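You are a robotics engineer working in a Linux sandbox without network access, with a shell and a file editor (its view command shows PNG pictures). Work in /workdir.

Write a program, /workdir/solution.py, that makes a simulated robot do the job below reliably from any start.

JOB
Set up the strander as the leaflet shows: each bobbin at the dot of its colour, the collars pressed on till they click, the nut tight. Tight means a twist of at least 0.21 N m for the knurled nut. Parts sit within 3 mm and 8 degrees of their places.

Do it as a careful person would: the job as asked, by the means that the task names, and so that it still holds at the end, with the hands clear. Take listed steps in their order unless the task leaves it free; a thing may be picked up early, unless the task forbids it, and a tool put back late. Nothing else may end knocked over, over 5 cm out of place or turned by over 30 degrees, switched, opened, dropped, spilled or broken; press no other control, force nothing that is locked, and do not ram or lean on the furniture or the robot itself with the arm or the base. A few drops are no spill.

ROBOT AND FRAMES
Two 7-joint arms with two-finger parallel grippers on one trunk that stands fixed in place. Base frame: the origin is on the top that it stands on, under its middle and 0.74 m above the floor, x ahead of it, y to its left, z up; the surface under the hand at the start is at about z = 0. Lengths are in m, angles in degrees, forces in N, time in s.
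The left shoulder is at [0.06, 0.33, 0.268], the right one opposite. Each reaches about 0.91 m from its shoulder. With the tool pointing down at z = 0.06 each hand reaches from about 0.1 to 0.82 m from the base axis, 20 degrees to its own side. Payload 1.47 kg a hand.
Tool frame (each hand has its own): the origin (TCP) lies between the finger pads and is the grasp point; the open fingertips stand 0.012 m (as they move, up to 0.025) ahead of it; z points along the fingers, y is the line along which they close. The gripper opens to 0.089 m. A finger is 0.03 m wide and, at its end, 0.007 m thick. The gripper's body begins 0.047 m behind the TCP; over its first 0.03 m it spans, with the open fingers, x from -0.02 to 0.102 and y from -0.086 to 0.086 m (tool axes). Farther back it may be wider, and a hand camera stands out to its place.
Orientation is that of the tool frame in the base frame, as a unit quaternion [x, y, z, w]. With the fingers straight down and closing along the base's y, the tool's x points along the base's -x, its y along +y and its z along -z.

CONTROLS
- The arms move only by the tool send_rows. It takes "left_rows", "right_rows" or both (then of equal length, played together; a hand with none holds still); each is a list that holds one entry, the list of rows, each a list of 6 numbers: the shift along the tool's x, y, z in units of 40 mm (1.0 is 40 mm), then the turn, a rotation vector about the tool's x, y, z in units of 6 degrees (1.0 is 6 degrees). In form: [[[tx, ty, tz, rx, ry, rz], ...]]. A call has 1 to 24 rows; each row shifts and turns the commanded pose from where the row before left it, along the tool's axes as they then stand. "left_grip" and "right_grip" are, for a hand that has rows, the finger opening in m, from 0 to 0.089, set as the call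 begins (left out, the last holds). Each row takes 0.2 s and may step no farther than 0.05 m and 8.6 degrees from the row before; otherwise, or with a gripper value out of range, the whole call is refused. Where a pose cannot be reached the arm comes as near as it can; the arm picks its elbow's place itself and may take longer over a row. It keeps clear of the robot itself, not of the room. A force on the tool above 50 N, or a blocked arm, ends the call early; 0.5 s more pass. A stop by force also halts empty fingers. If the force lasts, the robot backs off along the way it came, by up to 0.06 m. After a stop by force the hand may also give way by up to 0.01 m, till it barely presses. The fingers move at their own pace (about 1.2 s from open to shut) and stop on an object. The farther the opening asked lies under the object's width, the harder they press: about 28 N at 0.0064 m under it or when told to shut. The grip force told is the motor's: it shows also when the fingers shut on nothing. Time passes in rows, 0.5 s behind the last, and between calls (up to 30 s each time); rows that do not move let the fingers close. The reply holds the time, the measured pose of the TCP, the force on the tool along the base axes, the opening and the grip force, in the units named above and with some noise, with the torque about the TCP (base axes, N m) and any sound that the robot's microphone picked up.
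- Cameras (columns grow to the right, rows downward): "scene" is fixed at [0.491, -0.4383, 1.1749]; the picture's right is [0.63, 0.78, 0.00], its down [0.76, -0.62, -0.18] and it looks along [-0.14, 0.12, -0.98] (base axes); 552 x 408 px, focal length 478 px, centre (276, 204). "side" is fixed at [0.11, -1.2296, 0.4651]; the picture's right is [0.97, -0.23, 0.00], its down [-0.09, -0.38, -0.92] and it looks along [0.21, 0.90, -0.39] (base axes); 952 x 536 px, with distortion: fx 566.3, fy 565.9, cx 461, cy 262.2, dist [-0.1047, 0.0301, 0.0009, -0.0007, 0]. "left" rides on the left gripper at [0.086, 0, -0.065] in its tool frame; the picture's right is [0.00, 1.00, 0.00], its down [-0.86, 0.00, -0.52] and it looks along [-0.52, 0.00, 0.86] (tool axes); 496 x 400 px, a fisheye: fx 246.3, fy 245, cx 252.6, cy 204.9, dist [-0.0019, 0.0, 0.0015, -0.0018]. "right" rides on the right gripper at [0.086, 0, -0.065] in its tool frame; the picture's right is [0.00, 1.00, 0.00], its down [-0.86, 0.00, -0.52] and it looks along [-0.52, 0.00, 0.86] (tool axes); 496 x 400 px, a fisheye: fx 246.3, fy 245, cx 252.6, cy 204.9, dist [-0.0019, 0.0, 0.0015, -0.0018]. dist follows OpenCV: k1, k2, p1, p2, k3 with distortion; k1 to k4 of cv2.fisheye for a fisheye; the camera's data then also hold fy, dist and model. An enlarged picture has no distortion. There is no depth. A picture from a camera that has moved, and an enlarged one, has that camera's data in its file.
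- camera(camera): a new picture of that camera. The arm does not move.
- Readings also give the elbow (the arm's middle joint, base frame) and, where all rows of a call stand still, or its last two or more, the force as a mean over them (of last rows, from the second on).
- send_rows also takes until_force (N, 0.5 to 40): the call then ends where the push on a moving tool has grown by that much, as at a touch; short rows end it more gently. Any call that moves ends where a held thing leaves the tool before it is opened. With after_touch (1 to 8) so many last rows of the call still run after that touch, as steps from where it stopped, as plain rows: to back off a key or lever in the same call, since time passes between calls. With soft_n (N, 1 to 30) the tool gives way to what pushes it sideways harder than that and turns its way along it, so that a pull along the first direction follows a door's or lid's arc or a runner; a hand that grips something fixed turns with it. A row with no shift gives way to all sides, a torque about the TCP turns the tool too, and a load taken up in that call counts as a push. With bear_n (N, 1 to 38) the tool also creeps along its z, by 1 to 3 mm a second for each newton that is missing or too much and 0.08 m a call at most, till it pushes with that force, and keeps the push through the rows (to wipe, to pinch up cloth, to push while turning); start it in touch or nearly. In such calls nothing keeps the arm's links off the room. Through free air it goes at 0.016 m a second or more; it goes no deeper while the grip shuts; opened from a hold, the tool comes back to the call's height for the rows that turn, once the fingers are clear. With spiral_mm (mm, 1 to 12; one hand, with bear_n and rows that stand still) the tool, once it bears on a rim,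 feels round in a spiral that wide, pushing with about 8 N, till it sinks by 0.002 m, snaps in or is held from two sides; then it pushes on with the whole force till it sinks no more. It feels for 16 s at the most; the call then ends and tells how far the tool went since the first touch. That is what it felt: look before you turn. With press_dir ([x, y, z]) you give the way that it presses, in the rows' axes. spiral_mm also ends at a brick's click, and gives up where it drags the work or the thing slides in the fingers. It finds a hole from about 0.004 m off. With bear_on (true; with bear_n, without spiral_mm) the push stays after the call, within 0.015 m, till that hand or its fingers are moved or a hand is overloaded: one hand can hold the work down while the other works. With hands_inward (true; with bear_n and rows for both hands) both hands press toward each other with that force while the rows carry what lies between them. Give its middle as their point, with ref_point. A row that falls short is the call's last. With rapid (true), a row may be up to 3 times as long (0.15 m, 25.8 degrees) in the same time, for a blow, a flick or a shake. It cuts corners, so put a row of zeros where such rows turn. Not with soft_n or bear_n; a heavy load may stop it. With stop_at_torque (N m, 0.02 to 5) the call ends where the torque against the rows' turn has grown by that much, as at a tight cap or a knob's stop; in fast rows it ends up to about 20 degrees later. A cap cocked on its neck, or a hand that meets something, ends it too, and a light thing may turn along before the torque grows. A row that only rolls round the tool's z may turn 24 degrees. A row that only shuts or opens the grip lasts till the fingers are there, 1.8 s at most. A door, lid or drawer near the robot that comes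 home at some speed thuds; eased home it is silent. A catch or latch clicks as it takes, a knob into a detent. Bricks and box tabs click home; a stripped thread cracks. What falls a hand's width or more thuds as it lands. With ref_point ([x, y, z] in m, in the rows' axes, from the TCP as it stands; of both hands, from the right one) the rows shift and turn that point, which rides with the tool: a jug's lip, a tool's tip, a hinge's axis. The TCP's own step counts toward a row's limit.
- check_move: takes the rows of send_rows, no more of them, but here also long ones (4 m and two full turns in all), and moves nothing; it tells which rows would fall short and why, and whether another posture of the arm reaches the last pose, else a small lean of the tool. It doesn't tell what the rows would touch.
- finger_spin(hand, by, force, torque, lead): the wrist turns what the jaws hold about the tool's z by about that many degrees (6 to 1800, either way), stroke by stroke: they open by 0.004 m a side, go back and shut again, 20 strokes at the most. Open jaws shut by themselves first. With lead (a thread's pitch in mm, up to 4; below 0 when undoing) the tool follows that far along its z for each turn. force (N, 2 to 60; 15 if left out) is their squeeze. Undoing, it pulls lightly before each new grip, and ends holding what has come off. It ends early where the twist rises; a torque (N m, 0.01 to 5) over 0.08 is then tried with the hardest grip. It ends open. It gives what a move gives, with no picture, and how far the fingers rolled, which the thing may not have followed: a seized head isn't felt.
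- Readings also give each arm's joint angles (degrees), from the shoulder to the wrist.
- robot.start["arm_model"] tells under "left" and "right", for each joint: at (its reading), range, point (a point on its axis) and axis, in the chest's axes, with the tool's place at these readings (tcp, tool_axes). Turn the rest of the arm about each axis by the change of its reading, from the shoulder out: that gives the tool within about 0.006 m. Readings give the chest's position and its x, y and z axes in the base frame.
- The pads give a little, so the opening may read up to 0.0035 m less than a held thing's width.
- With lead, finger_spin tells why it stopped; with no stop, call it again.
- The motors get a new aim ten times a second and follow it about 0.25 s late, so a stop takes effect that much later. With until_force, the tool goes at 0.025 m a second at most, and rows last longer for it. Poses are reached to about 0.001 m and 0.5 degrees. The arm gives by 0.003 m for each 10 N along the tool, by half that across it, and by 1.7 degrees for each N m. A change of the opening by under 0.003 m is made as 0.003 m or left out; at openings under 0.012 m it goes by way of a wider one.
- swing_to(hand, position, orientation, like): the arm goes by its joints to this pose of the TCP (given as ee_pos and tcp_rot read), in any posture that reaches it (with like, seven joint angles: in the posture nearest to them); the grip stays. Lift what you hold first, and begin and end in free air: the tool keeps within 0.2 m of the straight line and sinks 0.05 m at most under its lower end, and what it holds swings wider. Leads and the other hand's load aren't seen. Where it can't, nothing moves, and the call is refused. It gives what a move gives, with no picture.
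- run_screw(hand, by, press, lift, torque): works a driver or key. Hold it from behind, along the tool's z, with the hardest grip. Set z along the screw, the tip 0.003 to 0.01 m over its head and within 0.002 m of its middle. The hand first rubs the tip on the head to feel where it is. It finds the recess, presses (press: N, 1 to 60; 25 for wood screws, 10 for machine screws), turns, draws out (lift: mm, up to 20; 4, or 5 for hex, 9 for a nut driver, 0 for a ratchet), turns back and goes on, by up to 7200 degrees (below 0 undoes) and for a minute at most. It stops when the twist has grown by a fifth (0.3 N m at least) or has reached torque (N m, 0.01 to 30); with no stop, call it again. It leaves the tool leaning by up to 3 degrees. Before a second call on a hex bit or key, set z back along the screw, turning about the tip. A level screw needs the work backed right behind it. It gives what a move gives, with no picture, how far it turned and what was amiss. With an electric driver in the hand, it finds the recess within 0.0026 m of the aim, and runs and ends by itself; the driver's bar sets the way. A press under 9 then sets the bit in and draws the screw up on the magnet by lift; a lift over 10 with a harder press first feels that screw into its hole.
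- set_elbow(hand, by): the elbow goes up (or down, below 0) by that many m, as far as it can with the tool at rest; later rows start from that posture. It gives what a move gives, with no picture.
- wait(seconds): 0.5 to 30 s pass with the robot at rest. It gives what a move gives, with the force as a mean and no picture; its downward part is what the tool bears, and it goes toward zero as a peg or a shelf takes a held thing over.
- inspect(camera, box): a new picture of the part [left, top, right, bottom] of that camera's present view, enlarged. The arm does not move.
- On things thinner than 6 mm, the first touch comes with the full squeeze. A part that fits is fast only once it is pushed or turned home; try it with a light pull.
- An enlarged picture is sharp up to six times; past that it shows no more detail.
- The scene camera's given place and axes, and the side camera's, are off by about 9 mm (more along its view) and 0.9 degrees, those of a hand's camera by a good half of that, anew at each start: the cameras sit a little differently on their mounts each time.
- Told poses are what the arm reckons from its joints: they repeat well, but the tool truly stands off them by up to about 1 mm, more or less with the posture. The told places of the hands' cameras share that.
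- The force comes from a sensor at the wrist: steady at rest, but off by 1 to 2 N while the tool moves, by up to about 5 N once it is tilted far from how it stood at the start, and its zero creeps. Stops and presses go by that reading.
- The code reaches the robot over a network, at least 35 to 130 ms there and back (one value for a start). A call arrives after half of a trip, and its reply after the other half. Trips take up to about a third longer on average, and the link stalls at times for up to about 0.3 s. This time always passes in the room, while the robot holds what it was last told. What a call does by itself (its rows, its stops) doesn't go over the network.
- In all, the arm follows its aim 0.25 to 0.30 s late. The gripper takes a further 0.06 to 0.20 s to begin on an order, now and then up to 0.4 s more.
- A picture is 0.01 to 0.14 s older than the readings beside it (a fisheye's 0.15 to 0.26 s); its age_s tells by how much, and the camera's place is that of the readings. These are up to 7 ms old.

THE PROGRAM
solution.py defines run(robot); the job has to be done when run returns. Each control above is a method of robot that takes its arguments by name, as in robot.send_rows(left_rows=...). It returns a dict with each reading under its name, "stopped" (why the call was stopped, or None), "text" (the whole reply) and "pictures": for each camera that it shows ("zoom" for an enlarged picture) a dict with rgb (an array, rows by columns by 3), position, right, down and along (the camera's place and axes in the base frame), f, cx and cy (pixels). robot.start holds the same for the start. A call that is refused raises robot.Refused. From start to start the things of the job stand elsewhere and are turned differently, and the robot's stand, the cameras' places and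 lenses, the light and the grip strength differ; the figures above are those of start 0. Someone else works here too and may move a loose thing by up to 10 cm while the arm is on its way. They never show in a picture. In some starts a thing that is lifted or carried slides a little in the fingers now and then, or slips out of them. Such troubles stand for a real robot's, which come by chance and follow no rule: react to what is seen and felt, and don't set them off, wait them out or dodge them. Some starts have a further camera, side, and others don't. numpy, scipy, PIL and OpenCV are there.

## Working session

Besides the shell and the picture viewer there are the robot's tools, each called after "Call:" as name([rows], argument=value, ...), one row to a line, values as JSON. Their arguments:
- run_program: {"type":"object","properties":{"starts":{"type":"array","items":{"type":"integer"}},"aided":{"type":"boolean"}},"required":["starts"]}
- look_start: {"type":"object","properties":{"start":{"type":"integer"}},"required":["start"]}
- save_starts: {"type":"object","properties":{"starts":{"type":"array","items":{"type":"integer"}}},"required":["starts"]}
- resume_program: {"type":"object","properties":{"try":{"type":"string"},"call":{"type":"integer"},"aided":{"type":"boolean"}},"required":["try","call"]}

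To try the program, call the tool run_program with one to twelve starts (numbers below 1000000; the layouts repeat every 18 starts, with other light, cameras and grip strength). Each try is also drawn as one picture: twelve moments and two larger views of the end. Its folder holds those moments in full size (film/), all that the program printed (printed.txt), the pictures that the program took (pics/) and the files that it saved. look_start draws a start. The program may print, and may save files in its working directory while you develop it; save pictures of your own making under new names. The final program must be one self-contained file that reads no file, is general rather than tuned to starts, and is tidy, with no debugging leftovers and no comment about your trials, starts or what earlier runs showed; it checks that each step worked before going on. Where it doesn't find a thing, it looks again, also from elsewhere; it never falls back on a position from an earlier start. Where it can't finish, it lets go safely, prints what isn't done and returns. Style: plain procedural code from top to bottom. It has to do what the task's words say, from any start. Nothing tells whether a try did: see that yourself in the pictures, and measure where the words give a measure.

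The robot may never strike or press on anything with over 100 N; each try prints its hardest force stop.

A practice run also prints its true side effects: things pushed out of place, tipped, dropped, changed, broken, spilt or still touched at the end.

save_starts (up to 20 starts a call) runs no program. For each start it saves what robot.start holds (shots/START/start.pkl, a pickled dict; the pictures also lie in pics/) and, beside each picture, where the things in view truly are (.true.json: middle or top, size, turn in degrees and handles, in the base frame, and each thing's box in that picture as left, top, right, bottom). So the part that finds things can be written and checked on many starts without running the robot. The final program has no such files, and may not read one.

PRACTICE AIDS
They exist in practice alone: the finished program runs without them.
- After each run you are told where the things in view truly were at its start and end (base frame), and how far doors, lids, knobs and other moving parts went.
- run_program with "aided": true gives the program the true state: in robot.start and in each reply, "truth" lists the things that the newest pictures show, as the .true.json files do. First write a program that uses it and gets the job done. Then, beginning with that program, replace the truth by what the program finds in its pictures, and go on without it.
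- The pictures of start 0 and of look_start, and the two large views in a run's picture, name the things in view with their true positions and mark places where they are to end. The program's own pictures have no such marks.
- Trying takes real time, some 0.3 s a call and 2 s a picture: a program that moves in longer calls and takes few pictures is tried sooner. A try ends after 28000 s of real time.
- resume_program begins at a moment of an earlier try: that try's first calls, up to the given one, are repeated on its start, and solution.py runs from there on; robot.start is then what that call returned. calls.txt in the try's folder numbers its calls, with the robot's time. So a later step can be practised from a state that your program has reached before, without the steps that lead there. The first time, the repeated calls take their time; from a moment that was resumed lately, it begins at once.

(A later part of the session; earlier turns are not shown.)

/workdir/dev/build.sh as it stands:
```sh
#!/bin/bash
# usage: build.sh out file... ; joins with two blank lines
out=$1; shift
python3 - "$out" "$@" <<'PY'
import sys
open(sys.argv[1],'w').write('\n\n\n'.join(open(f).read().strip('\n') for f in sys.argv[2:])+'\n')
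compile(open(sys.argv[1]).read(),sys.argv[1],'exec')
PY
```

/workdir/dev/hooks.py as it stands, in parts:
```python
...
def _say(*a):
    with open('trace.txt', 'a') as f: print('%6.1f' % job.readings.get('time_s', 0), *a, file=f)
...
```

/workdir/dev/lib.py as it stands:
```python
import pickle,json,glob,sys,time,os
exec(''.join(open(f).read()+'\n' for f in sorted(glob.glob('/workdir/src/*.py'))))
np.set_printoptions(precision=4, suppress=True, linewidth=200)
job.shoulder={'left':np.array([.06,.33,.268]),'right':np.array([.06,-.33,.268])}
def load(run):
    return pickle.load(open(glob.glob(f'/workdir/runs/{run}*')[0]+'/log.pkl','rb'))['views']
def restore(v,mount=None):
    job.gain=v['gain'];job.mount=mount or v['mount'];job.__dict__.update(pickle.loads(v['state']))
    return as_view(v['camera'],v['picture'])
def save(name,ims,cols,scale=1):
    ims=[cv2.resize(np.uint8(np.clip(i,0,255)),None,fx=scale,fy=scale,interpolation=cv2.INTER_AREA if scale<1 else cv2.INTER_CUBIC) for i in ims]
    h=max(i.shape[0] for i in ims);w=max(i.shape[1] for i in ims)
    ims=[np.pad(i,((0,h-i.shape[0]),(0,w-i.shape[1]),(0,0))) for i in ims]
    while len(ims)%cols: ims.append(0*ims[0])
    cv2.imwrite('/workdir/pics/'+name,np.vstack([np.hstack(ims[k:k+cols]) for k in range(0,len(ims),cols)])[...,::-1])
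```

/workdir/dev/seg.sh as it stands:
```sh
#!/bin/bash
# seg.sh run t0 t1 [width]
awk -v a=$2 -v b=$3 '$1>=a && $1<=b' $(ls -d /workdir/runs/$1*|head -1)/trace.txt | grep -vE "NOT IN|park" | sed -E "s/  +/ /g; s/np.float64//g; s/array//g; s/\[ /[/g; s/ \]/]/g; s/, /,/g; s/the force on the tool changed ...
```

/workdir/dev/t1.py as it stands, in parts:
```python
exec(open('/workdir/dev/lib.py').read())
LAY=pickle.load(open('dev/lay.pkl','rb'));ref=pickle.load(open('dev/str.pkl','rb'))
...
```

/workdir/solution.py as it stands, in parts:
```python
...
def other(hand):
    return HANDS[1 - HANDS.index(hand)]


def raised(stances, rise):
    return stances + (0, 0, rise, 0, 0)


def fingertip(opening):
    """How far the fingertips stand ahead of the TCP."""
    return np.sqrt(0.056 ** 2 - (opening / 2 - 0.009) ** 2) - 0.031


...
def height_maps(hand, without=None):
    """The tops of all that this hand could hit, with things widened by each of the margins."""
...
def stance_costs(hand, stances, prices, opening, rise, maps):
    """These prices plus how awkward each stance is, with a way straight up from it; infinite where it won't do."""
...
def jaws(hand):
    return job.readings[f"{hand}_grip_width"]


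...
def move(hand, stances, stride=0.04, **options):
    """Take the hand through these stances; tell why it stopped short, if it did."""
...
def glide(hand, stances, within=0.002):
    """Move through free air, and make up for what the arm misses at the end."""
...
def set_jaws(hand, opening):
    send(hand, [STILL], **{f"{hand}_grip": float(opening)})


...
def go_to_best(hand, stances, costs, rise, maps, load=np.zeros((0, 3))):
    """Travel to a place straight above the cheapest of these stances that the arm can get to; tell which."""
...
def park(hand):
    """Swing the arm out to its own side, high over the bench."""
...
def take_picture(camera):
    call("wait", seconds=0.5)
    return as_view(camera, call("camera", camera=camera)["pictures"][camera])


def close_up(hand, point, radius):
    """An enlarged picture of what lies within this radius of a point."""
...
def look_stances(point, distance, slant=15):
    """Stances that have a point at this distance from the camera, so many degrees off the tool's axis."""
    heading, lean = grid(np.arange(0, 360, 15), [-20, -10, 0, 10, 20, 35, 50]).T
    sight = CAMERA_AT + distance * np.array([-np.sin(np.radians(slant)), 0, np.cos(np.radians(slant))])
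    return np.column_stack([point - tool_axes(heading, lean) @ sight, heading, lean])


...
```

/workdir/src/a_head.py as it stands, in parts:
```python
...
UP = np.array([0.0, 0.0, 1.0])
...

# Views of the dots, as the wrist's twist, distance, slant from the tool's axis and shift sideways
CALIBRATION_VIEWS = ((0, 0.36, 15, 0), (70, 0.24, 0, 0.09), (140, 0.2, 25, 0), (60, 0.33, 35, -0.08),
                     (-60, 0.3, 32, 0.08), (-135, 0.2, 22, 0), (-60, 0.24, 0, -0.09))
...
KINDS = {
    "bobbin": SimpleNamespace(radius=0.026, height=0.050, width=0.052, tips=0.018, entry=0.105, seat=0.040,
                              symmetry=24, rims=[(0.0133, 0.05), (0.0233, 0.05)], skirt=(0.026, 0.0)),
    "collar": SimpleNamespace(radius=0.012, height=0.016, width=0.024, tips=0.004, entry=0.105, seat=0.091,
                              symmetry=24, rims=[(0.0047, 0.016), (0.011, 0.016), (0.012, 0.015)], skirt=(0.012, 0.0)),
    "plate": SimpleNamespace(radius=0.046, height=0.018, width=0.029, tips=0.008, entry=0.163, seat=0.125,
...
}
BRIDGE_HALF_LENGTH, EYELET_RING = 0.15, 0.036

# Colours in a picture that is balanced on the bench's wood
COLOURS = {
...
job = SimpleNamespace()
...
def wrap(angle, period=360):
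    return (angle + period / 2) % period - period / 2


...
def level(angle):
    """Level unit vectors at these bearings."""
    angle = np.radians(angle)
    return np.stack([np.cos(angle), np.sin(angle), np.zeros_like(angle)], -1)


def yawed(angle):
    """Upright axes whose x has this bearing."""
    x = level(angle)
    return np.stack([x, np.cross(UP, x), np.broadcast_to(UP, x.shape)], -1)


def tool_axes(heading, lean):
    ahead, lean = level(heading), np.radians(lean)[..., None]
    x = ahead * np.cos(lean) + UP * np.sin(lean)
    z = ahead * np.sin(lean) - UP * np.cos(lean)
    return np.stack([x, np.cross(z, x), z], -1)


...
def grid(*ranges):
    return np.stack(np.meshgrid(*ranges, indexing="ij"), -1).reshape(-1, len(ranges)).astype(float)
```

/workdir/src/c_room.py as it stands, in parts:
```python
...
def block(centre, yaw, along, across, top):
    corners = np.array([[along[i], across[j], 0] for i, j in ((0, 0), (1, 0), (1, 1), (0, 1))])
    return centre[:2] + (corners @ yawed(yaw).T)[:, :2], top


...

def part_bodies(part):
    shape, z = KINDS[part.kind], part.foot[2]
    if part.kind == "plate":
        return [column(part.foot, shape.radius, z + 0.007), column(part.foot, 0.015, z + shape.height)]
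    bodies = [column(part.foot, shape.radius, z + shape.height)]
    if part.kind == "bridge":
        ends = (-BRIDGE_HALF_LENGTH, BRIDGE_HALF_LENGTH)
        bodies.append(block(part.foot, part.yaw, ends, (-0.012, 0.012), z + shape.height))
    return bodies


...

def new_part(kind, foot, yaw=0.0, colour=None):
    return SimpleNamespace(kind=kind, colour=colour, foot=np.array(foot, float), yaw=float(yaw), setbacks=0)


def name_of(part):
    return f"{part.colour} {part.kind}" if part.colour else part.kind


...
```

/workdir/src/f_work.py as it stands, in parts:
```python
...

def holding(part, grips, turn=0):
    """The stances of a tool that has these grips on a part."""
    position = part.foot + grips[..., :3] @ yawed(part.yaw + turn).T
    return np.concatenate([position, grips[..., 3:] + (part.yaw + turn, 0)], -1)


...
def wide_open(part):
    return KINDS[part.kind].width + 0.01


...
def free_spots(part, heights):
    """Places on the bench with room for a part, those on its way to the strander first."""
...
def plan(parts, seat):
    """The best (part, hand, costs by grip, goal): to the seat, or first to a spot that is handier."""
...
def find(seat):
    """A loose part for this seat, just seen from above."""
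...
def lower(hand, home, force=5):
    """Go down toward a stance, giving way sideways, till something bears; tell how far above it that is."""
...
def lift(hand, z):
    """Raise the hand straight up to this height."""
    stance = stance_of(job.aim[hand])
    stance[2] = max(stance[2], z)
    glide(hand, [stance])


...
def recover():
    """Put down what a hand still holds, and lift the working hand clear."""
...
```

```bash
cd /workdir && dev/seg.sh 019_start13 190 203 170; echo; dev/seg.sh 019_start17 297 312 170; echo; dev/seg.sh 019_start17 430 440 170; echo; dev/seg.sh 019_start0 1235 1245 170; echo; dev/seg.sh 016_start2 320 330 170; tail -8 runs/019_start13/calls.txt
```

```text
 191.1 send_ r 2 [0.4359 -0.0129 0.194 59.7456 -0.2558] F [-0.4,0.5,0.0] w 0.0621 
 192.3 send_ r 3 [0.4357 -0.0124 0.1036 59.845 0.0571] F [-0.3,0.4,0.5] w 0.0621 
 193.3 picture 17 inspect right
 193.3 measure ('red bobbin',([0.3,-0.7,0.]),(0.0),0.97)
 194.3 send_ r 1 [0.4362 -0.0137 0.1038 59.845 0.0571] F [-0.1,0.5,0.2] w 0.0621 
 195.2 send_ r 1 [0.4362 -0.0141 0.1062 59.845 0.0571] F [-0.2,0.2,0.1] w 0.0621 
 198.7 send_ r 14 {'until_force': 6} [0.4357 -0.0136 0.0411 59.845 0.0571] F [0.2,0.5,0.5] w 0.0621 
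 200.4 send_ r 1 {'right_grip': 0.044} [0.4359 -0.0137 0.0418 59.845 0.0571] F [-0.1,0.0,2.8] w 0.0515 
 201.8 send_ r 2 [0.4355 -0.0142 0.1067 59.845 0.0571] F [0.0,0.3,0.1] w 0.0442 ['row 2 (right hand): the held thing left the tool
 201.8 SETBACK in take the right hand was row 2 (right hand): the held thing left the tool
 201.8 SETBACK in mount the right hand was row 2 (right hand): the held thing left the tool
 202.3 send_ r 1 [0.4356 -0.0141 0.1068 59.845 0.0571] F [-0.3,0.3,0.0] w 0.0442 ['row 1 (right hand): the held thing left the tool
 202.3 SETBACK in recover the right hand was row 1 (right hand): the held thing left the tool

 299.9 send_ l 14 {'until_force': 6} [0.3851 0.2618 0.0405 -14.9318 -0.3407] F [-0.3,-0.4,0.0] w 0.0621 
 301.7 send_ l 1 {'left_grip': 0.044} [0.3856 0.2614 0.0406 -14.9324 0.2569] F [-0.3,-0.8,0.1] w 0.0507 
 302.9 send_ l 2 [0.3849 0.2615 0.1054 -14.9318 -0.0987] F [-0.2,-0.1,-2.1] w 0.0507 
 302.9 take ('yellow bobbin',([0.0001,0.0001,0.0406,-14.9324,0.2569]))
 303.8 send_ l 1 [0.3855 0.261 0.1127 -14.932 0.0149] F [-0.2,-0.3,-2.1] w 0.0507 
 305.6 send_ l 12 [0.4185 0.1756 0.1245 -14.8184 0.] F [-0.2,-0.2,0.2] w 0.0435 ['row 7 (left hand): the held thing left the tool
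 305.6 SETBACK in mount the left hand was row 7 (left hand): the held thing left the tool
 306.4 send_ l 1 [0.4186 0.1756 0.1246 -14.8185 0.1284] F [-0.2,-0.1,-0.3] w 0.0435 
 306.4 recover 
 306.4 ---- state 4 green bobbin
 306.4 plan ('green bobbin',([0.494 ,0.2936,0.]),'left','cost 0.0',([0.,0.]),'to',([0.4112,-0.0503,0.04]))
 307.7 send_ l 1 [0.4188 0.1756 0.1352 -14.8185 0.1284] F [0.1,0.1,0.1] w 0.0435 
 310.0 send_ l 8 [0.4775 0.2938 0.1963 0. 0.] F [-0.5,-0.2,-0.1] w 0.0435 
 310.8 send_ l 1 [0.4774 0.2936 0.1963 0. 0.] F [-0.3,-0.2,-0.1] w 0.0435 
 311.9 picture 26 camera left
 311.9 look_at (([0.494 ,0.2936,0.]),13)
 311.9 plan ('green bobbin',([0.4957,0.2943,0.]),'left','cost 0.0',([0.,0.]),'to',([0.4112,-0.0503,0.04]))

 433.0 send_ r 14 {'until_force': 6} [0.2565 0.1889 0.0417 75.0463 -0.0909] F [-0.2,0.5,0.6] w 0.0615 
 434.8 send_ r 1 {'right_grip': 0.044} [0.2566 0.1889 0.0417 75.0463 0.] F [-0.1,0.3,1.0] w 0.0513 
 436.0 send_ r 2 [0.2569 0.1893 0.1071 75.0462 0.4123] F [0.0,0.3,0.3] w 0.0435 ['row 2 (right hand): the held thing left the tool
 436.0 SETBACK in take the right hand was row 2 (right hand): the held thing left the tool
 436.0 SETBACK in mount the right hand was row 2 (right hand): the held thing left the tool
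 437.0 send_ r 1 [0.2569 0.1893 0.107 75.0465 0.3214] F [0.2,0.5,0.2] w 0.0435 
 437.0 recover 
 437.0 ---- state 7 yellow bobbin
 437.0 plan ('yellow bobbin',([0.3695,0.2216,0.]),'right','cost 1.4',([315.,0.]),'to',([0.3675,-0.1261,0.04]))

1238.3 send_ r 14 {'until_force': 6} [0.4517 -0.4602 0.0365 -15.0605 0.015] F [0.0,-1.2,-0.3] w 0.0335 
1240.3 send_ r 1 {'right_grip': 0.016} [0.4517 -0.4602 0.0367 -15.0605 0.015] F [0.2,-1.3,-0.2] w 0.0241 
1241.5 send_ r 2 [0.4515 -0.4606 0.1016 -14.9467 0.0988] F [-0.2,-1.1,-0.4] w 0.0166 ['row 2 (right hand): the held thing left the tool
1241.5 SETBACK in take the right hand was row 2 (right hand): the held thing left the tool
1241.5 SETBACK in mount the right hand was row 2 (right hand): the held thing left the tool
1242.3 send_ r 1 [0.4516 -0.4606 0.1016 -14.9467 0.0988] F [-0.2,-1.3,-0.6] w 0.0166 
1242.3 recover 
1242.3 ---- state 17 die
1243.3 send_ r 1 [0.4514 -0.4607 0.1078 -14.9467 0.0988] F [-0.2,-1.3,-0.3] w 0.0166 

 320.3 picture 29 inspect left
 320.3 measure ('green bobbin',([-0.4,-0.4,0.]),(0.0),1.0)
 321.3 send_ l 1 [0.5871 0.2783 0.1051 -0.1146 0.] F [-0.1,0.7,0.1] w 0.0619 
 324.7 send_ l 14 {'until_force': 6} [0.5868 0.2779 0.0405 -0.1146 0.] F [0.1,0.3,0.0] w 0.0619 
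 326.1 send_ l 1 {'left_grip': 0.044} [0.5867 0.2776 0.0404 -0.1146 0.] F [0.0,-0.1,-0.1] w 0.0512 
 327.1 send_ l 2 [0.586 0.2779 0.1056 -0.1146 0.] F [-0.3,0.7,0.0] w 0.0504 
 327.1 take ('green bobbin',([0. ,-0. ,0.0404,-0.1146,0.]))
 327.6 send_ l 10 [0.5862 0.2779 0.1058 -0.1146 0.] F [0.0,0.6,0.1] w 0.0437 ['row 1 (left hand): the held thing left the tool
 327.6 SETBACK in mount the left hand was row 1 (left hand): the held thing left the tool
 328.4 send_ l 1 [0.5864 0.2779 0.1058 -0.1146 0.] F [-0.2,0.4,0.2] w 0.0437 
 328.4 recover 
 328.4 ---- state 5 brown bobbin
 328.4 plan ('brown bobbin',([0.2175,0.2718,0.]),'right','cost 0.7',([75.,0.]),'to',([0.3681,0.0258,0.04]))
 329.6 send_ l 1 [0.5865 0.278 0.1125 -0.1146 0.1146] F [-0.2,0.5,0.1] w 0.0437 
125 193.4 s inspect
126 194.3 s send_rows
127 195.2 s send_rows
128 195.2 s check_move
129 198.7 s send_rows
130 200.4 s send_rows
131 201.8 s send_rows
132 202.3 s send_rows
```

View /workdir/runs/019_start13/film.png

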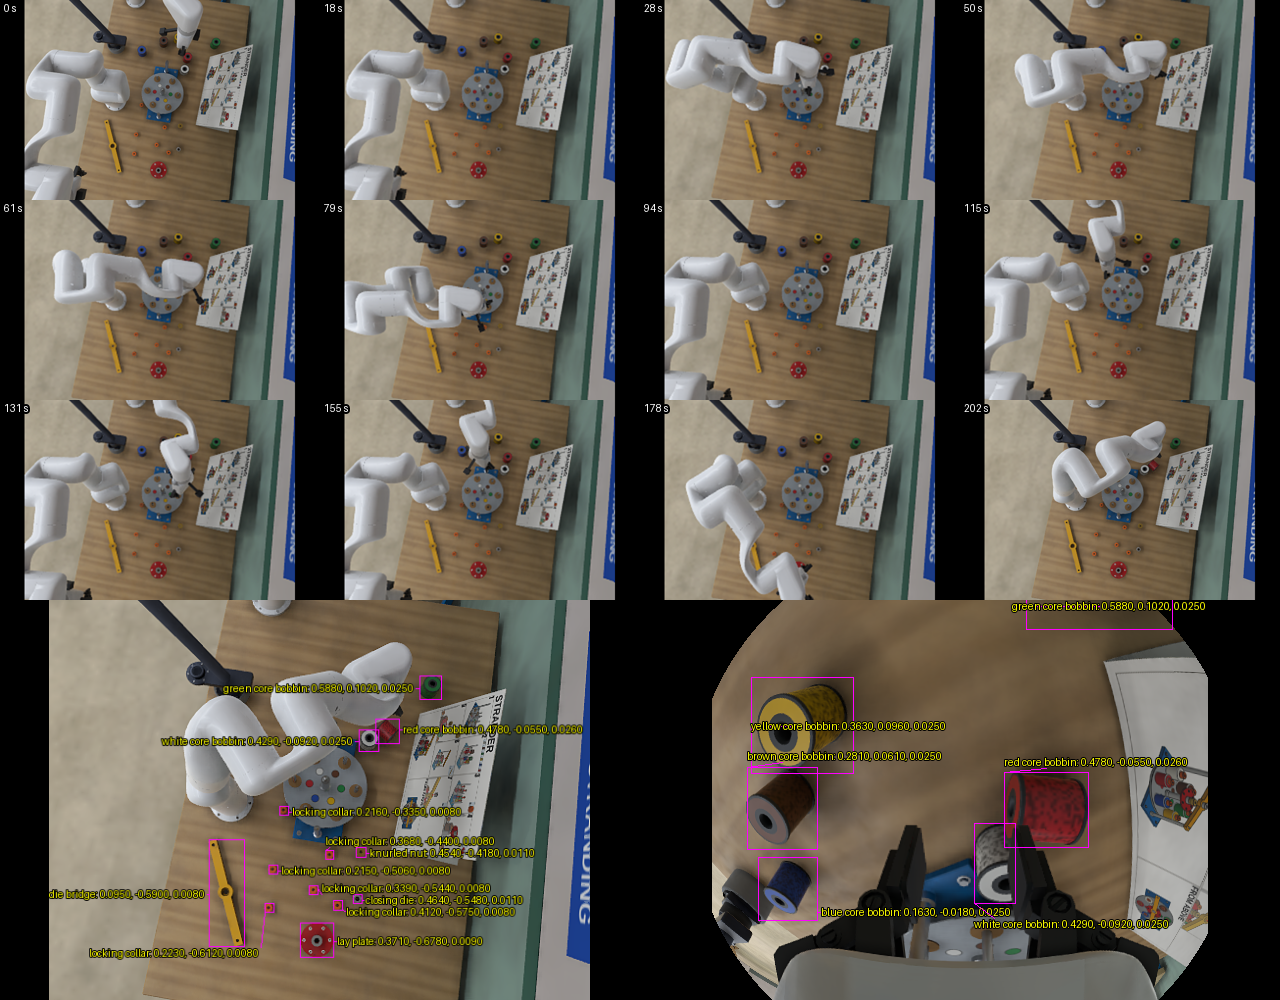

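```bash
cd /workdir && cp -r src dev/src_v3 && python3 - <<'EOF'
import re
def sub(f, a, b, n=1):
    s = open(f).read()
    assert s.count(a) >= 1, (f, a)
    assert n != 1 or s.count(a) == 1, (f, a, s.count(a))
    open(f, 'w').write(s.replace(a, b))
# geometry of toppled parts
sub('src/c_room.py', '''def part_bodies(part):
    shape, z = KINDS[part.kind], part.foot[2]
''', '''def part_frames(part, places=None):
    """The part's own frame, or what it would be at rows of [x, y, z, yaw]."""
    shape, places = KINDS[part.kind], np.r_[part.foot, part.yaw] if places is None else places
    axes = yawed(places[..., 3]) @ Rotation.from_euler("y", part.pitch, degrees=True).as_matrix()
    middle = places[..., :3] + UP * stature(part) / 2
    return middle - axes[..., 2] * shape.height / 2, axes


def stature(part):
    return 2 * KINDS[part.kind].radius if part.pitch == LYING else KINDS[part.kind].height


def part_bodies(part):
    shape, z = KINDS[part.kind], part.foot[2]
    if part.pitch == LYING:
        ends, sides = np.outer((shape.height / 2, shape.radius), (-1, 1))
        return [block(part.foot, part.yaw, ends, sides, z + stature(part))]
''')
sub('src/c_room.py', '''def new_part(kind, foot, yaw=0.0, colour=None):
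    return SimpleNamespace(kind=kind, colour=colour, foot=np.array(foot, float), yaw=float(yaw), setbacks=0)''',
'''def new_part(kind, foot, yaw=0.0, colour=None, pitch=UPRIGHT):
    """A part or its seat. foot is the point under its middle; a lying part's top points along its yaw."""
    return SimpleNamespace(kind=kind, colour=colour, foot=np.array(foot, float), yaw=float(yaw), pitch=pitch, setbacks=0)''')
sub('src/a_head.py', '''BRIDGE_HALF_LENGTH, EYELET_RING = 0.15, 0.036
''', '''BRIDGE_HALF_LENGTH, EYELET_RING = 0.15, 0.036
UPRIGHT, LYING, UPSIDE_DOWN = 0, 90, 180
''')
sub('src/f_work.py', '''def holding(part, grips, turn=0):
    """The stances of a tool that has these grips on a part."""
    position = part.foot + grips[..., :3] @ yawed(part.yaw + turn).T
    return np.concatenate([position, grips[..., 3:] + (part.yaw + turn, 0)], -1)
''', '''def side_grips_for(kind):
    """The same for a toppled part; the fingers' corners clear the bench whether it lies or stands."""
    shape = KINDS[kind]
    heading, lying_lean = grid([0, 180], SIDE_LEANS).T
    lean = lying_lean + LYING * level(heading)[:, 0]
    steep, flat = np.cos(np.radians(lean)), np.abs(np.sin(np.radians(lean)))
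    past_axis = np.minimum(shape.radius - 0.002 - 0.015 * np.abs(steep), 0.007 * flat)
    off_middle = np.maximum(0.002 + 0.015 * flat - shape.height / 2, -0.007 * np.abs(steep)) * np.clip(3 * steep, -1, 1)
    tips = np.column_stack([past_axis, 0 * lean, shape.height / 2 + off_middle])
    position = tips - tool_axes(heading, lean)[..., 2] * fingertip(shape.width)
    return np.column_stack([position, heading, lean]), np.abs(lying_lean) / 40


def holding(part, grips, turn=0):
    """The stances of a tool that has these grips on a part."""
    origin, axes = part_frames(part, np.r_[part.foot, part.yaw + turn])
    heading, lean = grips[..., 3:4], grips[..., 4:]
    lean = wrap(lean - part.pitch * np.cos(np.radians(heading)))
    return np.concatenate([origin + grips[..., :3] @ axes.T, heading + part.yaw + turn, lean], -1)
''')
sub('src/a_head.py', '''
# Views of the dots''', '''SIDE_LEANS = (-40, -32, -25, -10, 0, 10, 25, 50, 58, 65)

# Views of the dots''')
EOF
cat > dev/z_exp2.py <<'EOF'
def tip_to(hand, part, pitch, want):
    """practice: take a part with a side grip and set it down with another pitch"""
    grips, prices = side_grips_for(part.kind)
    prices = np.abs(np.abs(wrap(grips[:, 4], 180)) - 58) / 10
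    shape = KINDS[part.kind]
    park(other(hand)); set_jaws(hand, wide_open(part))
    maps = height_maps(hand, part)
    def ok(st): return np.where((st[:, 4] > -43) & (st[:, 4] < 66), 0, np.inf)
    turns = [0] if part.pitch == LYING else np.arange(0, 360, 30)
    best = None
    for spot in free_spots(part, height_maps(hand)[-1])[:80:4]:
        for yaw in range(0, 360, 45):
            goal = new_part(part.kind, spot.foot, yaw, part.colour, pitch)
            st = holding(goal, grips)
            put = stance_costs(hand, st, prices + ok(st), wide_open(part), 0.065, maps)
            if best is None or put.min() < best[0]:
                takes = [put + stance_costs(hand, holding(part, grips, t), ok(holding(part, grips, t)), wide_open(part), 0.065, maps) for t in turns]
                c = np.min(takes)
                if best is None or c < best[0]:
                    t, g = np.unravel_index(np.argmin(takes), np.shape(takes))
                    best = (c, goal, turns[t], grips[g])
    c, goal, turn, grip = best
    _say('tip', name_of(part), c, goal.foot, goal.yaw, turn, grip)
    part.yaw += turn
    st = holding(part, grip)
    go_to_best(hand, st[None], np.zeros(1), 0.065, maps)
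    move(hand, [st], 0.005, until_force=6)
    close_up(hand, part.foot + UP * stature(part) / 2, shape.radius + 0.014)
    set_jaws(hand, shape.width - 0.008)
    job.loose = [p for p in job.loose if p is not part]
    glide(hand, [raised(st, 0.065)])
    home = holding(goal, grip)
    go_to_best(hand, home[None], np.zeros(1), 0.065, height_maps(hand))
    glide(hand, [raised(home, 0.006)])
    lower(hand, home)
    set_jaws(hand, wide_open(part))
    lift(hand, home[2] + 0.065)
    close_up(hand, goal.foot + UP * stature(goal) / 2, shape.radius + 0.02)
    job.loose.append(goal)
    return goal

def views_of(hand, part):
    for heading, dist, lean in ((0, 0.27, 0), (0, 0.16, -20), (180, 0.16, -20), (90, 0.16, 20)):
        maps, stances = height_maps(hand), look_stances(part.foot + UP * stature(part) / 2, dist)
        costs = stance_costs(hand, stances, np.abs(wrap(stances[:, 3] - part.yaw - heading)) / 20 + np.abs(stances[:, 4] - lean) / 10, jaws(hand), 0, maps)
        go_to_best(hand, stances, costs, 0, maps)
        if dist > 0.2: take_picture(hand)
        close_up(hand, part.foot + UP * stature(part) / 2, KINDS[part.kind].radius + 0.02)

def assemble():
    for kind, colour in (('die', None), ('nut', None), ('collar', None), ('bobbin', 'green')):
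        try:
            seat = [s for step in job.steps for s in step if s.kind == kind and s.colour == colour][0]
            part = find(seat)
            hand = plan([part], seat)[1]
            for pitch in (LYING, UPSIDE_DOWN):
                part = tip_to(hand, part, pitch, 0)
                views_of(hand, part)
        except Setback as e:
            print(kind, e)
            set_jaws(hand, 0.07); job.held = None; recover()
EOF
dev/build.sh solution.py src/*.py dev/hooks.py dev/z_exp2.py && echo ok
```

```text
ok
```

Call:
run_program(starts=[5,12], aided=true)

```text
start 5: the program ran to its end; ended at 493 s after 354 calls; force stops 0; side effects: pressed on sc base with the arm or base; picture: runs/020_start5/film.png
truly, at the start (base frame, m): red core bobbin middle [0.436, 0.15, 0.025], turned 158.0 degrees; blue core bobbin middle [0.199, 0.329, 0.025], turned -147.0 degrees; yellow core bobbin middle [0.412, 0.353, 0.025], turned -176.0 degrees; green core bobbin middle [0.429, 0.439, 0.025], turned 106.0 degrees; brown core bobbin middle [0.149, 0.436, 0.025], turned -109.0 degrees; white core bobbin middle [0.334, 0.289, 0.025], turned 163.0 degrees; lay plate middle [0.488, -0.191, 0.009], turned 65.0 degrees; die bridge middle [0.164, 0.05, 0.008], turned 99.0 degrees; closing die middle [0.167, -0.299, 0.011], turned -172.0 degrees; locking collar middle [0.39, -0.167, 0.008], turned -165.0 degrees; locking collar middle [0.202, -0.157, 0.008], turned -172.0 degrees; locking collar middle [0.27, -0.241, 0.008], turned -165.0 degrees; locking collar middle [0.237, -0.107, 0.008], turned 172.0 degrees; locking collar middle [0.311, -0.188, 0.008], turned -171.0 degrees; locking collar middle [0.449, -0.324, 0.008], turned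 19.0 degrees; knurled nut middle [0.347, -0.338, 0.011], turned 46.0 degrees
truly, at the end (base frame, m): red core bobbin middle [0.436, 0.15, 0.025], turned 158.0 degrees; blue core bobbin middle [0.199, 0.329, 0.025], turned -147.0 degrees; yellow core bobbin middle [0.412, 0.353, 0.025], turned -176.0 degrees; green core bobbin middle [0.429, 0.439, 0.025], turned 106.0 degrees; brown core bobbin middle [0.149, 0.436, 0.025], turned -109.0 degrees; white core bobbin middle [0.334, 0.289, 0.025], turned 163.0 degrees; lay plate middle [0.488, -0.191, 0.009], turned 65.0 degrees; die bridge middle [0.164, 0.05, 0.008], turned 99.0 degrees; closing die middle [0.21, -0.452, 0.012], turned 56.0 degrees; locking collar middle [0.505, 0.605, 0.008], turned 8.0 degrees; locking collar middle [0.202, -0.157, 0.008], turned -172.0 degrees; locking collar middle [0.27, -0.241, 0.008], turned -165.0 degrees; locking collar middle [0.237, -0.107, 0.008], turned 172.0 degrees; locking collar middle [0.311, -0.188, 0.008], turned -171.0 degrees; locking collar middle [0.449, -0.324, 0.008], turned 19.0 degrees; knurled nut middle [0.49, -0.301, 0.014], turned 90.0 degrees
die the right hand finds no way
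collar the left hand was stopped in row 2 (left hand): the arm was blocked (forearm on something outside); the commanded pose is now the measured one
Traceback (most recent call last):
  File "solution.py", line 1553, in assemble
    part = tip_to(hand, part, pitch, 0)
  File "solution.py", line 1530, in tip_to
    glide(hand, [raised(home, 0.006)])
    ~~~~~^^^^^^^^^^^^^^^^^^^^^^^^^^^^^
  File "solution.py", line 746, in glide
    raise Setback(f"the {hand} hand was {stopped}")
<run_path>.Setback: the left hand was stopped in row 2 (left hand): the arm was blocked (forearm on something outside); the commanded pose is now the measured one

During handling of the above exception, another exception occurred:

Traceback (most recent call last):
  File "solution.py", line 1489, in run
    _run(robot)
    ~~~~^^^^^^^
  File "solution.py", line 1396, in run
    assemble()
    ~~~~~~~~^^
  File "solution.py", line 1557, in assemble
    set_jaws(hand, 0.07); job.held = None; recover()
                                           ~~~~~~~^^
  File "solution.py", line 1438, in g
    r = f(*a, **k)
  File "solution.py", line 1348, in recover
    lift(hand, 0.1)
    ~~~~^^^^^^^^^^^
  File "solution.py", line 1255, in lift
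    glide(hand, [stance])
    ~~~~~^^^^^^^^^^^^^^^^
  File "solution.py", line 746, in glide
    raise Setback(f"the {hand} hand was {stopped}")
<run_path>.Setback: the left hand was stopped in row 1 (left hand): the arm was blocked (forearm on something outside); the commanded pose is now the measured one

real 339 s, robot 493 s

start 12: the program ran to its end; ended at 495 s after 359 calls; force stops 0; side effects: none; picture: runs/020_start12/film.png
truly, at the start (base frame, m): red core bobbin middle [0.44, -0.112, 0.025], turned 168.0 degrees; blue core bobbin middle [0.213, -0.096, 0.025], turned -173.0 degrees; yellow core bobbin middle [0.367, 0.097, 0.025], turned 161.0 degrees; green core bobbin middle [0.43, -0.02, 0.025], turned -96.0 degrees; brown core bobbin middle [0.169, -0.009, 0.025], turned 145.0 degrees; white core bobbin middle [0.325, 0.0, 0.025], turned -123.0 degrees; lay plate middle [0.63, -0.583, 0.009], turned -62.0 degrees; die bridge middle [0.208, -0.746, 0.008], turned 162.0 degrees; closing die middle [0.19, -0.483, 0.011], turned -21.0 degrees; locking collar middle [0.24, -0.371, 0.008], turned -159.0 degrees; locking collar middle [0.315, -0.434, 0.008], turned -142.0 degrees; locking collar middle [0.146, -0.524, 0.008], turned 7.0 degrees; locking collar middle [0.47, -0.341, 0.008], turned -109.0 degrees; locking collar middle [0.371, -0.453, 0.008], turned 157.0 degrees; locking collar middle [0.381, -0.541, 0.008], turned -84.0 degrees; knurled nut middle [0.438, -0.468, 0.011], turned 152.0 degrees
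truly, at the end (base frame, m): red core bobbin middle [0.44, -0.112, 0.025], turned 168.0 degrees; blue core bobbin middle [0.213, -0.096, 0.025], turned -173.0 degrees; yellow core bobbin middle [0.367, 0.097, 0.025], turned 161.0 degrees; green core bobbin middle [0.025, -0.541, 0.026], turned 23.0 degrees; brown core bobbin middle [0.169, -0.009, 0.025], turned 145.0 degrees; white core bobbin middle [0.325, 0.0, 0.025], turned -123.0 degrees; lay plate middle [0.63, -0.583, 0.009], turned -62.0 degrees; die bridge middle [0.208, -0.746, 0.008], turned 162.0 degrees; closing die middle [0.25, -0.501, 0.011], turned -171.0 degrees; locking collar middle [0.24, -0.371, 0.008], turned -159.0 degrees; locking collar middle [0.315, -0.434, 0.008], turned -142.0 degrees; locking collar middle [0.146, -0.524, 0.008], turned 7.0 degrees; locking collar middle [0.47, -0.341, 0.008], turned -109.0 degrees; locking collar middle [0.371, -0.453, 0.008], turned 157.0 degrees; locking collar middle [0.381, -0.541, 0.008], turned -84.0 degrees; knurled nut middle [0.141, -0.459, 0.014], turned 44.0 degrees
nut the right hand finds no way
collar the right hand finds no way
bobbin the right hand finds no way
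The strander is set up.
real 344 s, robot 495 s
```

```bash
cd /workdir && for r in 020_start5 020_start12; do echo == $r; grep -E "tip|SETB|picture|lower|stopped|NOT IN|grip" runs/$r/trace.txt | awk '$1>185' | sed -E "s/  +/ /g; s/J \[[^]]*\]//" | cut -c1-150 | grep -vE "picture" | head -50; done
```

```text
== 020_start5
 216.9 send_ r 1 {'right_grip': 0.034} [ 0.1483 -0.5012 0.0814 45.1416 20.0467] F [0.6, -0.1, -0.1] w 0.034  
 216.9 tip die inf [ 0.25 -0.2 0. ] 0.0 0 [-0.0187 0. 0.0295 0. 50. ]
 229.9 send_ r 1 {'right_grip': 0.016} [ 0.2129 -0.4633 0.0301 -44.9505 -40.0211] F [-0.1, 0.7, 0.1] w 0.0239  
 232.8 send_ r 1 {'right_grip': 0.07} [ 0.2126 -0.4628 0.095 -44.9505 -40.0211] F [0.2, 0.4, -0.2] w 0.0699  
 243.3 send_ r 1 {'right_grip': 0.038} [ 0.3298 -0.3399 0.1952 -0.0001 -0.1146] F [0.2, 0.1, 0.1] w 0.038  
 243.3 tip nut 0.1377028422357551 [ 0.55 -0.3 0. ] 0.0 300 [-0.017 0. 0.0279 0. 58. ]
 259.2 send_ r 1 {'right_grip': 0.02} [ 0.3384 -0.3239 0.0273 -59.8035 57.739 ] F [1.0, -0.1, 0.2] w 0.0276  
 268.2 send_ r 4 {'until_force': 5, 'soft_n': 2} [ 0.5673 -0.3007 0.0301 0.0315 -31.9381] F [0.0, 0.6, 0.9] w 0.0276  ["stopped in row 4 (right hand):
 268.2 lower -0.9 mm
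 269.5 send_ r 1 {'right_grip': 0.038} [ 0.5672 -0.3008 0.0301 0.0315 -31.9381] F [0.2, 0.6, 0.1] w 0.038  
 296.2 send_ r 1 {'right_grip': 0.038} [ 0.5496 -0.372 0.0828 89.8784 19.7909] F [0.2, 0.3, -0.1] w 0.038  
 296.2 tip nut 1.8000014341922848 [ 0.5 -0.35 0. ] 0.0 0 [ -0.0154 0. -0.0096 0. 140. ]
 310.5 send_ r 1 {'right_grip': 0.02} [ 0.5296 -0.3001 0.0289 0. 49.9023] F [1.2, -0.5, -0.2] w 0.02  
 320.6 send_ r 4 {'until_force': 5, 'soft_n': 2} [ 0.5152 -0.3496 0.0288 0.1077 -39.9858] F [-0.4, 0.9, 1.1] w 0.02  ["stopped in row 4 (right hand): 
 320.6 lower -1.8 mm
 321.8 send_ r 1 {'right_grip': 0.038} [ 0.5151 -0.3496 0.0287 0.1077 -39.9858] F [0.0, 0.7, 0.1] w 0.038  
 390.0 send_ l 1 {'left_grip': 0.034} [ 0.3818 -0.1549 0.1961 -59.9021 0.2559] F [0.3, -0.7, -0.4] w 0.034  
 390.0 tip collar 1.551374887322049 [0.35 0.4 0. ] 45.0 240 [-0.0187 0. 0.0295 0. 50. ]
 404.9 send_ l 1 {'left_grip': 0.016} [ 0.3999 -0.1513 0.0289 240.0053 49.8132] F [0.1, -1.6, -0.2] w 0.0232  
 419.1 send_ l 4 {'until_force': 5, 'soft_n': 2} [ 0.3666 0.4153 0.0319 45.0288 -39.8654] F [-0.3, -1.3, 0.7] w 0.0232  ["stopped in row 4 (left hand)
 419.1 lower 1.2 mm
 420.3 send_ l 1 {'left_grip': 0.034} [ 0.3666 0.4153 0.0318 44.9876 -39.8293] F [0.0, -1.3, 0.0] w 0.034  
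 457.4 send_ l 1 {'left_grip': 0.034} [ 0.4009 0.3484 0.0812 134.6786 19.8401] F [0.6, -0.4, -0.3] w 0.034  
 457.4 tip collar 1.7568621135217213 [0.5 0.6 0. ] 225.0 0 [ -0.0189 0. -0.0101 180. -115. ]
 476.0 send_ l 1 {'left_grip': 0.016} [ 0.3362 0.3868 0.0302 224.7806 -25.0441] F [0.3, -0.4, -0.8] w 0.0239  
 488.0 send_ l 2 [ 0.4912 0.5876 0.079 46.6584 66.2355] F [1.2, 1.3, 1.4] w 0.0239  ['the left forearm leant on something, up to 291 N', 'stopped in r
 490.4 send_ l 1 {'left_grip': 0.07} [ 0.4943 0.5886 0.0846 46.4769 66.8706] F [0.6, 0.1, -0.9] w 0.0699  ['the left forearm leant on something, up to
 493.0 send_ l 1 [ 0.4956 0.5899 0.1114 46.9599 67.4136] F [0.5, 0.2, -1.0] w 0.0699  ['the left forearm leant on something, up to 71 N', 'stopped in 
 493.0 SETBACK in recover the left hand was stopped in row 1 (left hand): the arm was blocked (forearm on something outside); the commanded pose is no
== 020_start12
 198.5 send_ r 1 {'right_grip': 0.016} [ 0.174 -0.4914 0.0279 29.9381 57.955 ] F [0.0, 0.1, 0.3] w 0.0241  
 208.2 send_ r 4 {'until_force': 5, 'soft_n': 2} [ 0.4122 -0.6608 0.0302 -44.7543 -32.0106] F [-0.2, 0.3, 0.5] w 0.0241  ["stopped in row 4 (right han
 208.2 lower -0.9 mm
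 209.4 send_ r 1 {'right_grip': 0.034} [ 0.4121 -0.6608 0.0301 -44.7543 -32.0106] F [0.0, 0.1, 0.0] w 0.0339  
 234.6 send_ r 1 {'right_grip': 0.034} [ 0.3484 -0.701 0.0805 45.046 19.914 ] F [-0.1, 0.1, 0.1] w 0.0339  
 234.6 tip die 1.800000119306678 [ 0.25 -0.5 0. ] 315.0 0 [ -0.0175 0. -0.0097 0. 140. ]
 249.4 send_ r 1 {'right_grip': 0.016} [ 0.3854 -0.6353 0.0288 -44.9553 49.7557] F [-0.2, 0.0, 0.3] w 0.0241  
 258.8 send_ r 4 {'until_force': 5, 'soft_n': 2} [ 0.262 -0.512 0.0298 -45.227 -40.0687] F [0.1, 0.3, 0.1] w 0.0241  ["stopped in row 4 (right hand): 
 258.8 lower -0.9 mm
 260.0 send_ r 1 {'right_grip': 0.034} [ 0.2622 -0.5122 0.0303 -45.227 -40.0687] F [-0.1, 0.2, 0.0] w 0.0339  
 296.1 send_ r 1 {'right_grip': 0.038} [ 0.4244 -0.4605 0.1967 -30.1279 -0.3021] F [0.0, 0.2, 0.0] w 0.0384  
 296.1 tip nut 0.16026334324353736 [ 0.15 -0.45 0. ] 315.0 60 [-0.017 0. 0.0279 0. 58. ]
 311.1 send_ r 1 {'right_grip': 0.02} [ 0.4299 -0.4821 0.0284 59.7946 58.081 ] F [0.1, 0.2, 0.4] w 0.028  
 321.6 send_ r 4 {'until_force': 5, 'soft_n': 2} [ 0.1626 -0.462 0.0311 -45.2333 -32.122 ] F [-0.3, 0.0, 0.8] w 0.028  ["stopped in row 4 (right hand)
 321.6 lower 0.1 mm
 322.8 send_ r 1 {'right_grip': 0.038} [ 0.1626 -0.4619 0.031 -45.2333 -32.122 ] F [-0.1, 0.3, 0.1] w 0.0384  
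 358.8 send_ r 1 {'right_grip': 0.038} [ 0.0985 -0.5007 0.0834 44.9193 20.2342] F [0.0, 0.2, 0.2] w 0.0384  
 358.8 tip nut inf [ 0.25 -0.45 0. ] 0.0 0 [-0.0166 0. 0.0294 0. 50. ]
 372.8 send_ r 1 {'right_grip': 0.02} [ 0.162 -0.4628 0.0302 -45.1393 -40.0854] F [-0.1, 0.3, 0.3] w 0.0277  
 376.0 send_ r 1 {'right_grip': 0.07} [ 0.1633 -0.4628 0.0951 -45.1967 -40.2674] F [0.0, 0.4, 0.1] w 0.0697  
 386.5 send_ r 1 {'right_grip': 0.034} [ 0.3669 -0.5322 0.1946 -29.9071 0.1107] F [0.0, 0.1, 0.0] w 0.0336  
 386.5 tip collar 0.002959551119403755 [ 0.05 -0.6 0. ] 270.0 330 [-0.0191 0. 0.0279 0. 58. ]
 386.5 NOT IN REACH right [ 0.3656 -0.5312 0.0279 330. 58. ] 12 (row 12: the arm would meet the robot's body; short by 0.009 m and 0.0 degrees; anothe
 390.2 send_ r 1 {'right_grip': 0.07} [ 0.3669 -0.5322 0.1946 -29.9071 0.1107] F [0.0, 0.1, 0.1] w 0.0697  
 403.2 send_ r 1 {'right_grip': 0.062} [ 0.417 -0.0292 0.1958 45.284 -0.0882] F [0.2, 0.1, 0.0] w 0.0616  
 403.2 tip green bobbin 1.2492220468921693 [ 0.05 -0.6 0. ] 270.0 270 [-0.0118 0. 0.0349 0. 50. ]
 420.8 send_ r 1 {'right_grip': 0.044} [ 0.4291 -0.0064 0.0339 -89.8189 49.9408] F [0.0, 0.1, 0.7] w 0.0512  
 439.6 send_ r 4 {'until_force': 5, 'soft_n': 2} [ 0.0488 -0.609 0.0388 269.744 -40.0977] F [0.2, 0.0, 0.4] w 0.0512  ["stopped in row 4 (right hand):
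 439.6 lower 1.0 mm
 440.6 send_ r 1 {'right_grip': 0.062} [ 0.0488 -0.609 0.0387 269.744 -40.0977] F [0.2, 0.1, 0.1] w 0.0616  
 474.8 send_ r 1 {'right_grip': 0.062} [-0.0225 -0.5995 0.0948 -0.073 20.0357] F [0.1, 0.2, 0.3] w 0.0616  
 474.8 tip green bobbin inf [ 0.2 -0.45 0. ] 0.0 0 [-0.0118 0. 0.0349 0. 50. ]
 486.7 send_ r 1 {'right_grip': 0.044} [ 0.0499 -0.6093 0.0372 -89.8962 -39.9455] F [0.1, 0.3, 0.4] w 0.0507  
 489.0 send_ r 1 {'right_grip': 0.07} [ 0.0502 -0.6088 0.1024 -89.9239 -40.0216] F [0.3, 0.2, 0.2] w 0.0697  
```

```bash
cd /workdir && cat > dev/t7.py <<'EOF'
exec(open('/workdir/dev/lib.py').read())
ims=[]
for run in sys.argv[1:]:
    for i,v in enumerate(load(run)):
        if any(n in v['by'] for n in ('tip_to','views_of')) and 'close_up' in v['by']:
            im=cv2.resize(np.uint8(v['picture']['rgb']),(200,200),interpolation=cv2.INTER_AREA)
            cv2.putText(im,str(i),(3,14),0,0.5,(255,255,255),1); ims.append(im)
save('m.png',ims,6)
print(len(ims))
EOF
python3 dev/t7.py 020_start5 020_start12
```

```text
52
```

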